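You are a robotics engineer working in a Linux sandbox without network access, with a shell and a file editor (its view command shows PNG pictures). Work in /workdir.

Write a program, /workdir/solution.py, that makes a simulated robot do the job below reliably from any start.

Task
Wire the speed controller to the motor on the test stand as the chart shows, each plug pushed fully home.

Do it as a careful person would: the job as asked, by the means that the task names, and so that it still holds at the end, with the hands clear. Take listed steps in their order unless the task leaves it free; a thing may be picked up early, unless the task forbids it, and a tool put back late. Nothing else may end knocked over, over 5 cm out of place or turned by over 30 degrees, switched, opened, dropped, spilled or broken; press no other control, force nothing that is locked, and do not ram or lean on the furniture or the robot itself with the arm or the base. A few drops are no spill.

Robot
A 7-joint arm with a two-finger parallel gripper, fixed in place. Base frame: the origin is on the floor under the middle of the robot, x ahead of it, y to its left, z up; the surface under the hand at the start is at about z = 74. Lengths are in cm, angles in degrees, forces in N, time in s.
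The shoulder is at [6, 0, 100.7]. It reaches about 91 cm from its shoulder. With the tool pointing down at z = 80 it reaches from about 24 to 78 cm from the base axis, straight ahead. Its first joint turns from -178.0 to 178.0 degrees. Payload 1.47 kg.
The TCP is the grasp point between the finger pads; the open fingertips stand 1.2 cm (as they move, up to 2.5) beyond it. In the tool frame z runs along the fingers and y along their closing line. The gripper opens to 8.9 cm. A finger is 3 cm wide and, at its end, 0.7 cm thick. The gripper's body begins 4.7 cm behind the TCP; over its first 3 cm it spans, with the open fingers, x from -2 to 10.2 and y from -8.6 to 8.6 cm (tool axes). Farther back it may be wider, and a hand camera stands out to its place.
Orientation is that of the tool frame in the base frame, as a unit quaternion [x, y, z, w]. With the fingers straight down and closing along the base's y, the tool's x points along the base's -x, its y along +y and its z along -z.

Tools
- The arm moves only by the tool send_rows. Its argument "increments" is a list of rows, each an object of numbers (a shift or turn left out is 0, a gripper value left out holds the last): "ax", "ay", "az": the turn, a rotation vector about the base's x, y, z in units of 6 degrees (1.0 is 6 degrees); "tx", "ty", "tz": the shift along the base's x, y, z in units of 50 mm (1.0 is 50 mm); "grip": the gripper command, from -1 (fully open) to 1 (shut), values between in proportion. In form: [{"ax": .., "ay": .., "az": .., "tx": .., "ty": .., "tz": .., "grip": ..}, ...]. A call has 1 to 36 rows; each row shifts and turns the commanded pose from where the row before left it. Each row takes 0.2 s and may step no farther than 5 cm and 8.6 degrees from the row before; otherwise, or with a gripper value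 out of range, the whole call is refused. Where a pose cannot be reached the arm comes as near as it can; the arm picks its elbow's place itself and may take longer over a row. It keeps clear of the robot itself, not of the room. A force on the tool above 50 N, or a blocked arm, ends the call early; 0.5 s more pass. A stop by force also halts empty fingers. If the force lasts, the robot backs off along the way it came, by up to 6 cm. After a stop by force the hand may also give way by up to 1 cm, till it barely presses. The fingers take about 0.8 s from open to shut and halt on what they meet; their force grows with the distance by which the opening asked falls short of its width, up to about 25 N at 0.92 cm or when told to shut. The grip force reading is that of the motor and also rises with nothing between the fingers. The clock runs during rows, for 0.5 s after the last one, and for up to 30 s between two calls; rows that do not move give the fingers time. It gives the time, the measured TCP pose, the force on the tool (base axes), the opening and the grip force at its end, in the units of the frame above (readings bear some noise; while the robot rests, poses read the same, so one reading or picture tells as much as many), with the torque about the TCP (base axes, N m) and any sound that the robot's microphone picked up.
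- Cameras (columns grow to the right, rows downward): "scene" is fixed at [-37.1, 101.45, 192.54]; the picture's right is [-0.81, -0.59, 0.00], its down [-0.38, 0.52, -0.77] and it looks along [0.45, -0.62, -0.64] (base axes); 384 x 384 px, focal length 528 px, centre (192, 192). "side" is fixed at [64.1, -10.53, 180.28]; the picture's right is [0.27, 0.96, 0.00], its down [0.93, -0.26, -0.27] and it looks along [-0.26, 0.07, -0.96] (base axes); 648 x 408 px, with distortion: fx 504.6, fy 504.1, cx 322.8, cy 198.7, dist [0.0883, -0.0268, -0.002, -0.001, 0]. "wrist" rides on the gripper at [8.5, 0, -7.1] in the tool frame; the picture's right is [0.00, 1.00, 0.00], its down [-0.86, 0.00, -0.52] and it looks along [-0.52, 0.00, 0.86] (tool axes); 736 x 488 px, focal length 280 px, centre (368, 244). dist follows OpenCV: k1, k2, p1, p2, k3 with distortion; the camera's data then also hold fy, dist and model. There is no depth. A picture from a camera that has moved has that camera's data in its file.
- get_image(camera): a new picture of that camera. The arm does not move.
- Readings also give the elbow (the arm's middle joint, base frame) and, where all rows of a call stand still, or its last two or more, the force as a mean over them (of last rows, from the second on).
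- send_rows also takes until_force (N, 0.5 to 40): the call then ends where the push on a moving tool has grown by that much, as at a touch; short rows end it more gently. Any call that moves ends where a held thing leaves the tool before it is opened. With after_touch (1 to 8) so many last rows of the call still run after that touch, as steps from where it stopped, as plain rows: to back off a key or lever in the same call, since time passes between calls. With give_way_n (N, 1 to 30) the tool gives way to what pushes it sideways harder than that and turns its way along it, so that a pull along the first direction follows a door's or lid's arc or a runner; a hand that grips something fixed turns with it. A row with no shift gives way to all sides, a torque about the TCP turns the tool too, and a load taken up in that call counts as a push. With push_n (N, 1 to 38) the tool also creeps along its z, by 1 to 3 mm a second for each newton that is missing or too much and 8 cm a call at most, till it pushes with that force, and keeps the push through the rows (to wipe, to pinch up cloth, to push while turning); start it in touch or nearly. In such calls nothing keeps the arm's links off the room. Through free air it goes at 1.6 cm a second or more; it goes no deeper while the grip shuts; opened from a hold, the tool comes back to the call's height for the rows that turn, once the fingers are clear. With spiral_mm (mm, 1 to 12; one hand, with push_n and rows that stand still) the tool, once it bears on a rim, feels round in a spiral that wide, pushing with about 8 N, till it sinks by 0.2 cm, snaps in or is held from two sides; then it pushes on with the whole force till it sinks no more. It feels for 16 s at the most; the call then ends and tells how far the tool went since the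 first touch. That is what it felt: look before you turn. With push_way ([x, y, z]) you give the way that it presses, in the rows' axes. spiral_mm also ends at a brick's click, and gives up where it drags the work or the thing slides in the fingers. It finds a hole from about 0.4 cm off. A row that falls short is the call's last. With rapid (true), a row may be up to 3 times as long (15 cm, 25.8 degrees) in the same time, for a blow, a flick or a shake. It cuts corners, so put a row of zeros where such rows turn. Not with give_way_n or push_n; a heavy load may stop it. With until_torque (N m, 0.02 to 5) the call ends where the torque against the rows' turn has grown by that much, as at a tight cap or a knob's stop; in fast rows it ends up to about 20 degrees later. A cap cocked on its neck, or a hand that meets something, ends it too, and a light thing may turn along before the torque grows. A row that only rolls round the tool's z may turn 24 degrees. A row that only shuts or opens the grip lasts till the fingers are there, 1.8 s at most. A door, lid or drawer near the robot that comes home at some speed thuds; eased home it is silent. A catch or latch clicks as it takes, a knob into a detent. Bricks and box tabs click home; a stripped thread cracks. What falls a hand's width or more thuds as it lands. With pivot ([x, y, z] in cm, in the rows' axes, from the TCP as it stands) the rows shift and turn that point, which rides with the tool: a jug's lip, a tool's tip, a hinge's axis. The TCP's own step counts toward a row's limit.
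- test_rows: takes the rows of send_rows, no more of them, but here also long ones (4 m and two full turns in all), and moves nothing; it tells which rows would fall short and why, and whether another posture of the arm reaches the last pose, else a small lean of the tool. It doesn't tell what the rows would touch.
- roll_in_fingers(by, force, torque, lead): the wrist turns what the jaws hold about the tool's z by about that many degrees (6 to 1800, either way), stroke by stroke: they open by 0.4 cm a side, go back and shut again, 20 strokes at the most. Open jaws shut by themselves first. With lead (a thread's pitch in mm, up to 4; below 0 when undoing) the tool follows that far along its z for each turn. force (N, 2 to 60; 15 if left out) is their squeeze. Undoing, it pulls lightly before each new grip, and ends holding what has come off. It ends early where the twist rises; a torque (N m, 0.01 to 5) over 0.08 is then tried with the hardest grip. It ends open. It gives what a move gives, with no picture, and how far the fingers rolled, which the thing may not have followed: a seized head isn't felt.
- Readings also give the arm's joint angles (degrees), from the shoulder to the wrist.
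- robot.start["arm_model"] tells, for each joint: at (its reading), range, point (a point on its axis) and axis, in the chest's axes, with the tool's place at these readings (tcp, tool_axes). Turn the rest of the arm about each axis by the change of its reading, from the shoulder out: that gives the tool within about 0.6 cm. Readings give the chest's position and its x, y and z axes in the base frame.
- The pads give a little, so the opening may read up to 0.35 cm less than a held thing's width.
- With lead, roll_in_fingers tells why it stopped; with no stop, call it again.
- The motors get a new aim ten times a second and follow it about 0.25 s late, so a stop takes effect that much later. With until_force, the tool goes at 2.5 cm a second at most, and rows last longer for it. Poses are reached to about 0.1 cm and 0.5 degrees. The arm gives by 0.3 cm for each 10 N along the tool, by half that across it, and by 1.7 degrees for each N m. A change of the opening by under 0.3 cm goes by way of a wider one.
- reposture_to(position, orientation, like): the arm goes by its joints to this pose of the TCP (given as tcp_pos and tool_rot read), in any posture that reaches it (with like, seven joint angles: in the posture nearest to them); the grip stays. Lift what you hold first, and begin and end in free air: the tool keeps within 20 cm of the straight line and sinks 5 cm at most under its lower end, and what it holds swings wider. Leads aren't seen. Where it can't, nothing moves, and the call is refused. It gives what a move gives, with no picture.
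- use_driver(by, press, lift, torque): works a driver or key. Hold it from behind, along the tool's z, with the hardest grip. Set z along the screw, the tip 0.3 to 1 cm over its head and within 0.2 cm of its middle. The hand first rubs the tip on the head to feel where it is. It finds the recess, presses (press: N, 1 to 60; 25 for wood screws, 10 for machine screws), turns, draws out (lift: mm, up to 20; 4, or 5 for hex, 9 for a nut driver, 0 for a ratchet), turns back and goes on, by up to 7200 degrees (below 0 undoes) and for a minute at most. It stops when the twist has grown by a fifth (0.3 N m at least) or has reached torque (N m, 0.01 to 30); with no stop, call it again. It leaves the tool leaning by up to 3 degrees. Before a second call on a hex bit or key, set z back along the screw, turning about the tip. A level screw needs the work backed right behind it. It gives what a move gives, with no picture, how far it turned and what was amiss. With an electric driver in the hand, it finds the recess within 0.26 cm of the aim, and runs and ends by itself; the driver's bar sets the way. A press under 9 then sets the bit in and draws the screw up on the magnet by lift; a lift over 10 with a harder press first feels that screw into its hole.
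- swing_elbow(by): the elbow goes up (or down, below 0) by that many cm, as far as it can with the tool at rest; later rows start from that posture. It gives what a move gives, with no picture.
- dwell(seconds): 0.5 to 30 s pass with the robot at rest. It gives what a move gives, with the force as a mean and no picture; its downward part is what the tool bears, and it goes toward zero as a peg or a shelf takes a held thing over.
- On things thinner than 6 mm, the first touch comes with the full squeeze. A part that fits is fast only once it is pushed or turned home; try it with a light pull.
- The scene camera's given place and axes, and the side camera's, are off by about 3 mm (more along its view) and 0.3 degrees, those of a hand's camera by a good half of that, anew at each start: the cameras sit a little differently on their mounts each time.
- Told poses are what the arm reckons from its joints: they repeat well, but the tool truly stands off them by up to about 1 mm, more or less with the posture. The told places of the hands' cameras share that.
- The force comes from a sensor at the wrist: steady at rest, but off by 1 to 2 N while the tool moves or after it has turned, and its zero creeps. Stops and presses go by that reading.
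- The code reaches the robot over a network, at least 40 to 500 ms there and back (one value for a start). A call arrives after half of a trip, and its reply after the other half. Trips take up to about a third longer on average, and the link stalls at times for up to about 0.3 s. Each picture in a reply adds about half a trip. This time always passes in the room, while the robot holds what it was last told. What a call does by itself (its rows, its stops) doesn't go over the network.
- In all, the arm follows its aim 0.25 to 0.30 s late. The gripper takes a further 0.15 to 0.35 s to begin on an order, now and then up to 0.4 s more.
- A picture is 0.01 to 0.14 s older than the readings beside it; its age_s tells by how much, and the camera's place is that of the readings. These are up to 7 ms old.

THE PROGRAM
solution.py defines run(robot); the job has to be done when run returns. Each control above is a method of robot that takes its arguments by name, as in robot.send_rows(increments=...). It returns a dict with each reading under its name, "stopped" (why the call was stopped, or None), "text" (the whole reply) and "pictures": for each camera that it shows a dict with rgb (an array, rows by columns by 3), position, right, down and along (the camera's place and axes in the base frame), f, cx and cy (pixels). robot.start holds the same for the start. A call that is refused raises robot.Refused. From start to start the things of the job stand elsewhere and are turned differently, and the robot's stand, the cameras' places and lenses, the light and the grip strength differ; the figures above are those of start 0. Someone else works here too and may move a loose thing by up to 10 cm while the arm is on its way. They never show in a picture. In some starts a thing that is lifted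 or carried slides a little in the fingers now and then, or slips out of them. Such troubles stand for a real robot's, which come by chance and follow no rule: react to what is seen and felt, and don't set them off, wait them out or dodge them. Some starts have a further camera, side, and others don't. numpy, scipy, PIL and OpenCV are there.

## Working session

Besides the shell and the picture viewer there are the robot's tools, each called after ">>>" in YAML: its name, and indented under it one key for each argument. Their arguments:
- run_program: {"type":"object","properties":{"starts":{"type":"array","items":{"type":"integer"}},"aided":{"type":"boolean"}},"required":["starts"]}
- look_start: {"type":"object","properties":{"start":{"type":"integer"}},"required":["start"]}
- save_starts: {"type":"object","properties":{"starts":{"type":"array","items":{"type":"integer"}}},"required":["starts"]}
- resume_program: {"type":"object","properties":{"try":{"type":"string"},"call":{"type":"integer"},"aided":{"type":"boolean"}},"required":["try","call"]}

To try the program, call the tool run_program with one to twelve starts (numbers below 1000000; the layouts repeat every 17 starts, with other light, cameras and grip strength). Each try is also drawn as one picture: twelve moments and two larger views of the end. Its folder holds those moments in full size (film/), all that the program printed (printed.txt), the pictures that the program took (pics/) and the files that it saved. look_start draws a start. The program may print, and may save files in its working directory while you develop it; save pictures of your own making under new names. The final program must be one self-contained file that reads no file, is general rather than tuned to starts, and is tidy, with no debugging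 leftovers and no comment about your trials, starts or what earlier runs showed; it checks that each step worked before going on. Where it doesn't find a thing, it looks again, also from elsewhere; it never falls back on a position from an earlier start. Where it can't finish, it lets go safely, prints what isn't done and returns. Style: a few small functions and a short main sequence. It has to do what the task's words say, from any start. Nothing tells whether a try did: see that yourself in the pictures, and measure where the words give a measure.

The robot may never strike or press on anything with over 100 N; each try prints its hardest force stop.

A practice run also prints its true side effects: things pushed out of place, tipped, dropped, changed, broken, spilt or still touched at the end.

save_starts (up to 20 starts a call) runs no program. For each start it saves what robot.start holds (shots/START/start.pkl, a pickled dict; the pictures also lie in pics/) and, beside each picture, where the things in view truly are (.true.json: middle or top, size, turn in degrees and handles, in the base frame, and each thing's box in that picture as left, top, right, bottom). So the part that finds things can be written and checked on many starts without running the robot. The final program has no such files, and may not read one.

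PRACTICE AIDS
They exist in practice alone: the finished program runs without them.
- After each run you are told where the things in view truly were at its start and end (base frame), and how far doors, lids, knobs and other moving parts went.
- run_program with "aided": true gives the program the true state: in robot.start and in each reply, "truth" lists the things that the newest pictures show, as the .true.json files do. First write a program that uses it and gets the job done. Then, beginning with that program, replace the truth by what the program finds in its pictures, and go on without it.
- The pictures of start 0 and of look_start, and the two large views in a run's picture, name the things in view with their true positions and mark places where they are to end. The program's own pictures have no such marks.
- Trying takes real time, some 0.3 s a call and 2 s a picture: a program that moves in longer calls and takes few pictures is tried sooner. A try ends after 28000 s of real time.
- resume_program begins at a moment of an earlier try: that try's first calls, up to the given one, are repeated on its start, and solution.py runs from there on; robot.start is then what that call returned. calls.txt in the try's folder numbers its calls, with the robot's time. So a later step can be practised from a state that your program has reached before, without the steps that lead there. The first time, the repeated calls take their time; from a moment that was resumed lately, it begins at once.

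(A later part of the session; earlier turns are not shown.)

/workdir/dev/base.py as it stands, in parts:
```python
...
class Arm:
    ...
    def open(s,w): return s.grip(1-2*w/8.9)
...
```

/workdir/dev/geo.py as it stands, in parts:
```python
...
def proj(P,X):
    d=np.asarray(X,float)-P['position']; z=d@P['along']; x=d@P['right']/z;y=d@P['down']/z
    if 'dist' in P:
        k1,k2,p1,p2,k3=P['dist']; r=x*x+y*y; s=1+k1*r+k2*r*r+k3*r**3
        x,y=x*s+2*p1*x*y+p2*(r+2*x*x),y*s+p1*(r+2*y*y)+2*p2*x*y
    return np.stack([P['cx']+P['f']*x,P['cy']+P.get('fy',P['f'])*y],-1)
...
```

View /workdir/v/m1.png

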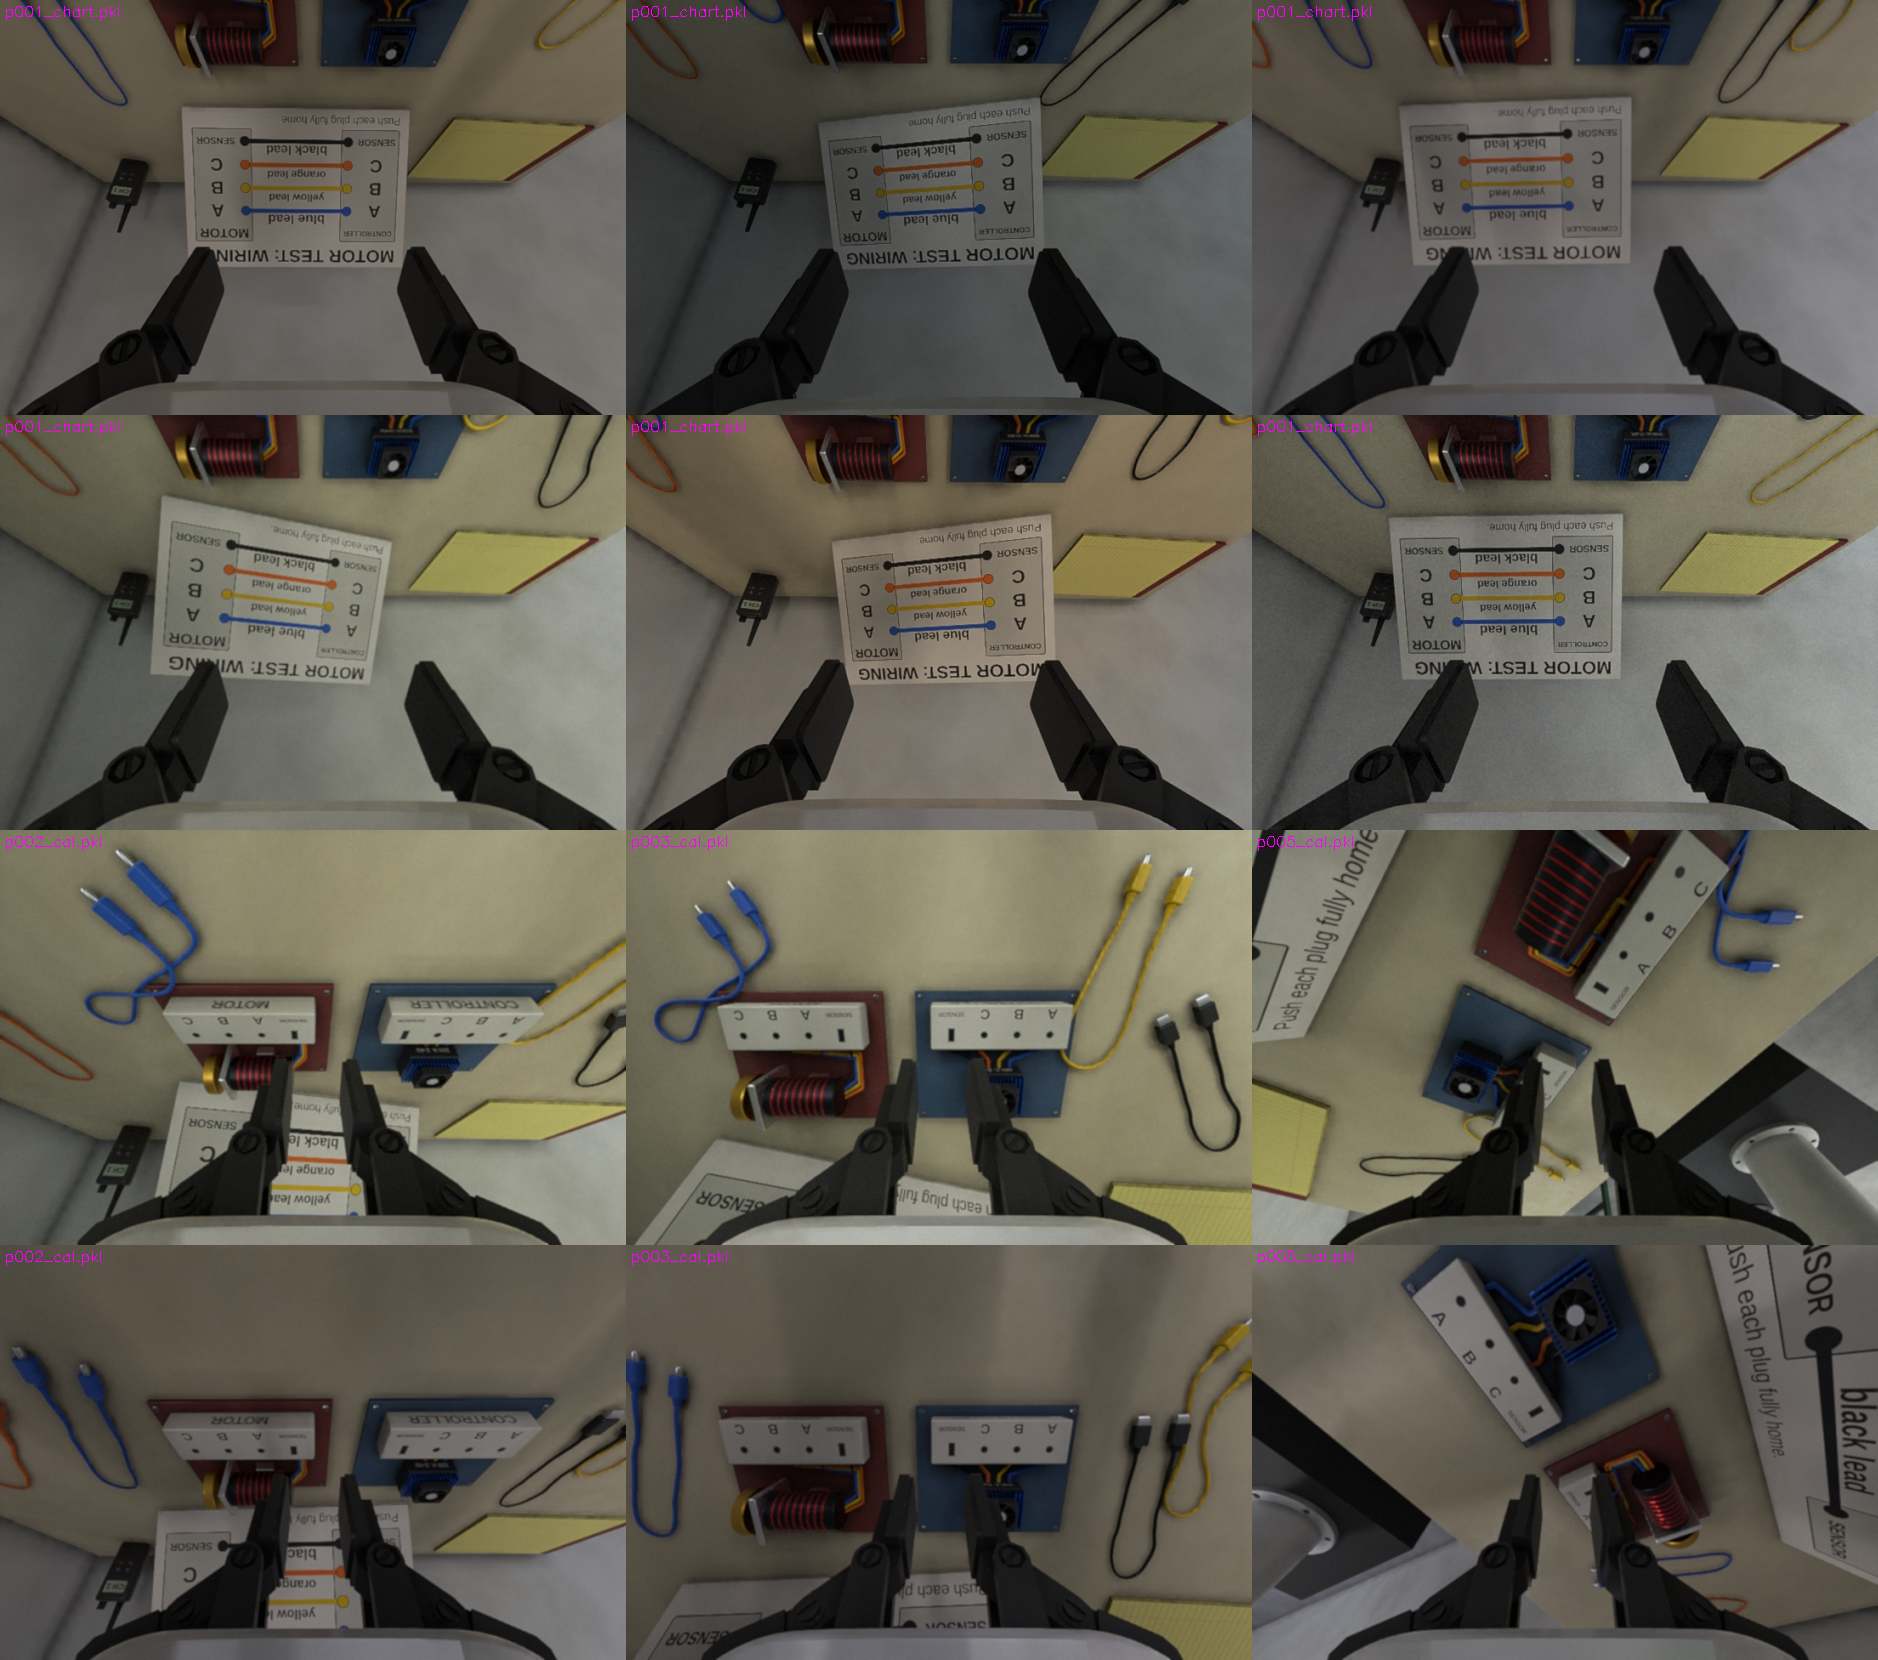

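View /workdir/v/m.png

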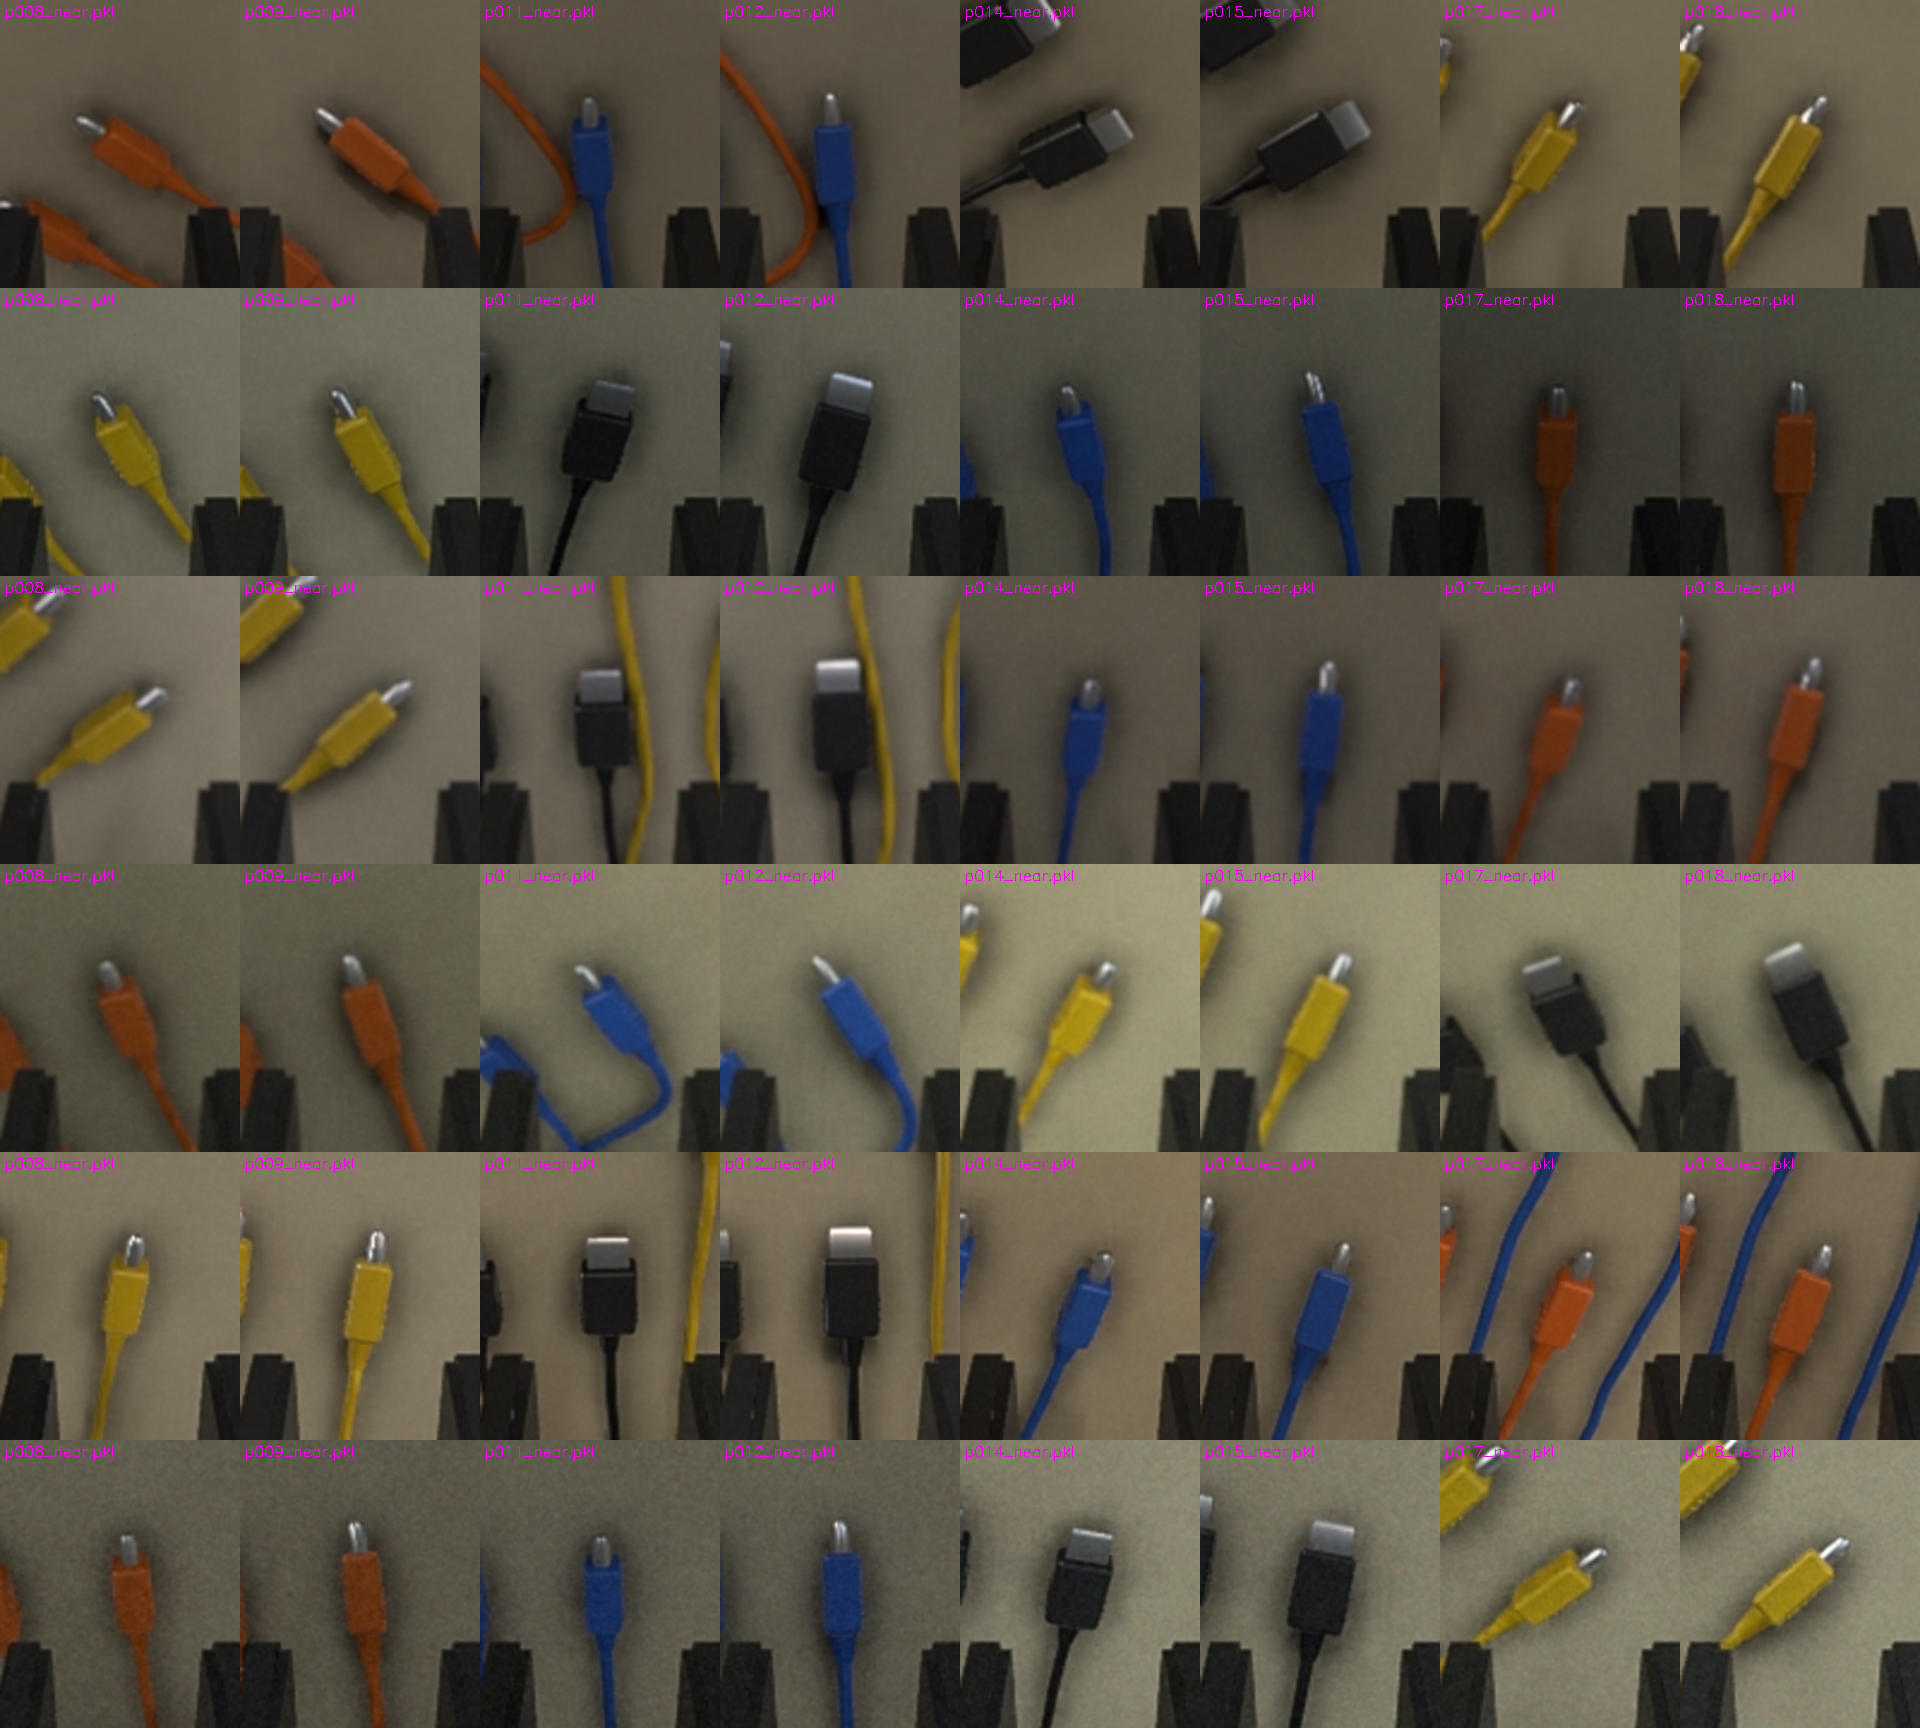

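```bash
cd /workdir; cat > /tmp/a.py <<'E'
import sys; sys.path.insert(0,'dev')
from geo import *; from mont import mont
import json
np.set_printoptions(precision=2,suppress=True,linewidth=200)
XS=[46,41,46,46,46,61,46,51,46,46,56,51,61,51,46,56,56];YC=[-3.5,1.5,-3.5,-18.5,-18.5,1.5,-8.5,-13.5,1.5,-3.5,-8.5,-13.5,-8.5,1.5,-8.5,-18.5,-3.5]
for i in range(17):
    s=pickle.load(open(f'shots/{i}/start.pkl','rb'));Q=s['pictures']['wrist']
    hsv=cv2.cvtColor(cv2.blur(Q['rgb'].astype('f4'),(3,3)),cv2.COLOR_RGB2HSV)
    def at(p):
        u,v=proj(Q,p).astype(int); 
        if not(0<=u<736 and 0<=v<488): return '     -     '
        h=hsv[v,u]; return '%3d %.2f %3d'%tuple(h)
    x,y=XS[i],YC[i]
    print('%2d'%i,'|'.join(at(p) for p in ([x-8,y,74],[x,y-10.5,77],[x+6,y-3,74.3],[x+9,y+4,74.3])),'||','|'.join(at(t['centre']+np.array([.5,0,0])) for t in json.load(open(f'shots/{i}/pics/000_wrist.true.json'))['things'] if 'plug' in t['name']))
E
python3 /tmp/a.py
```

```text
 0  71 0.10 106|188 0.08 118|356 0.45  54|212 0.54  59 || 221 0.80  76|220 0.81  72| 52 0.82 132| 51 0.83 133| 24 0.83 102| 24 0.86  95|208 0.21  27|212 0.24  24
 1  44 0.21 132| 46 0.07  38|212 0.43  70|223 0.77  31 || 221 0.75 125|221 0.75 118|     -     |     -     | 22 0.83 132| 21 0.82 128|225 0.06  34|218 0.04  32
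 2  51 0.23 161| 66 0.09 155|  7 0.50  73|207 0.43  76 || 222 0.52 104|222 0.54 104|     -     |     -     | 22 0.82 130| 23 0.83 128|     -     | 60 0.13  30
 3  48 0.20 111| 67 0.05 115|  4 0.53  56|212 0.48  58 || 221 0.73 115|221 0.74 110| 47 0.83 124| 48 0.83 128| 22 0.84 102| 23 0.90  87|222 0.07  28|237 0.08  30
 4  45 0.20 120| 55 0.05 123|  2 0.52  61|209 0.47  61 || 220 0.76 117|220 0.76 116| 47 0.95  90| 47 0.94  90| 22 0.83 131| 22 0.84 128|240 0.04  26|200 0.04  27
 5  38 0.32 118| 36 0.18 122|  6 0.60  58|210 0.38  46 || 220 0.72  96|219 0.70 102| 42 0.73  94| 44 0.77 126| 21 0.87 121| 21 0.86 130| 19 0.02  28| 36 0.07  27
 6  53 0.19  92| 57 0.09 105|  6 0.51  51|208 0.46  44 || 220 0.71  99|219 0.72  91|     -     |     -     | 22 0.82 111| 22 0.82 114|201 0.14  28|202 0.13  30
 7  55 0.19 130| 90 0.08 132|  4 0.49  56|210 0.48  65 || 220 0.73 114|220 0.77 117|     -     |     -     | 23 0.81 144| 23 0.82 144| 94 0.07  23|131 0.06  28
 8  47 0.21 101| 81 0.08  93|  2 0.52  41|211 0.45  53 || 219 0.75  83|221 0.79  81|     -     |     -     | 22 0.82  98| 23 0.84  95|     -     |     -     
 9  45 0.27 131| 55 0.12 133|  6 0.55  62|207 0.43  65 || 219 0.69  89|220 0.59  83|     -     | 45 0.95  74| 24 0.87 110| 23 0.86 109|     -     | 57 0.13  22
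10  44 0.24  81| 46 0.11  93|  4 0.53  38|210 0.39  36 ||      -     |     -     | 47 0.88 122| 47 0.86 123|     -     |     -     |  0 0.01  20| 70 0.05  27
11  39 0.27 114| 37 0.12 110|  5 0.56  54|210 0.43  45 || 220 0.73  90|221 0.73  93|     -     |     -     | 21 0.84 122| 21 0.82 125| 28 0.07  29| 25 0.07  30
12  51 0.16  86|127 0.03  84|  1 0.53  40|210 0.52  39 ||      -     |     -     | 48 0.87 101| 49 0.85 101|     -     |     -     |219 0.14  15|210 0.14  16
13  48 0.24 116| 64 0.11 109|  6 0.54  54|205 0.43  51 || 219 0.70  96|220 0.71  92| 48 0.87 157| 47 0.88 151| 25 0.91  89| 24 0.91  85| 77 0.07  26|130 0.07  27
14  38 0.22  86| 23 0.07  89|  2 0.56  44|214 0.48  50 || 221 0.75  77|     -     | 45 0.81 129| 46 0.80 124|     -     |     -     |249 0.06  24|236 0.07  24
15  48 0.21 124| 67 0.06 123|  3 0.51  58|211 0.47  65 || 220 0.76 113|220 0.76 111| 46 0.50  90| 47 0.70  87| 23 0.83 113|     -     | 64 0.11  25|112 0.03  25
16  41 0.24 129| 35 0.09 129|  5 0.55  63|211 0.46  59 || 221 0.77 118|220 0.75 112| 46 0.82 165| 46 0.79 158| 21 0.82 121| 21 0.82 121|311 0.04  29|282 0.03  29
```

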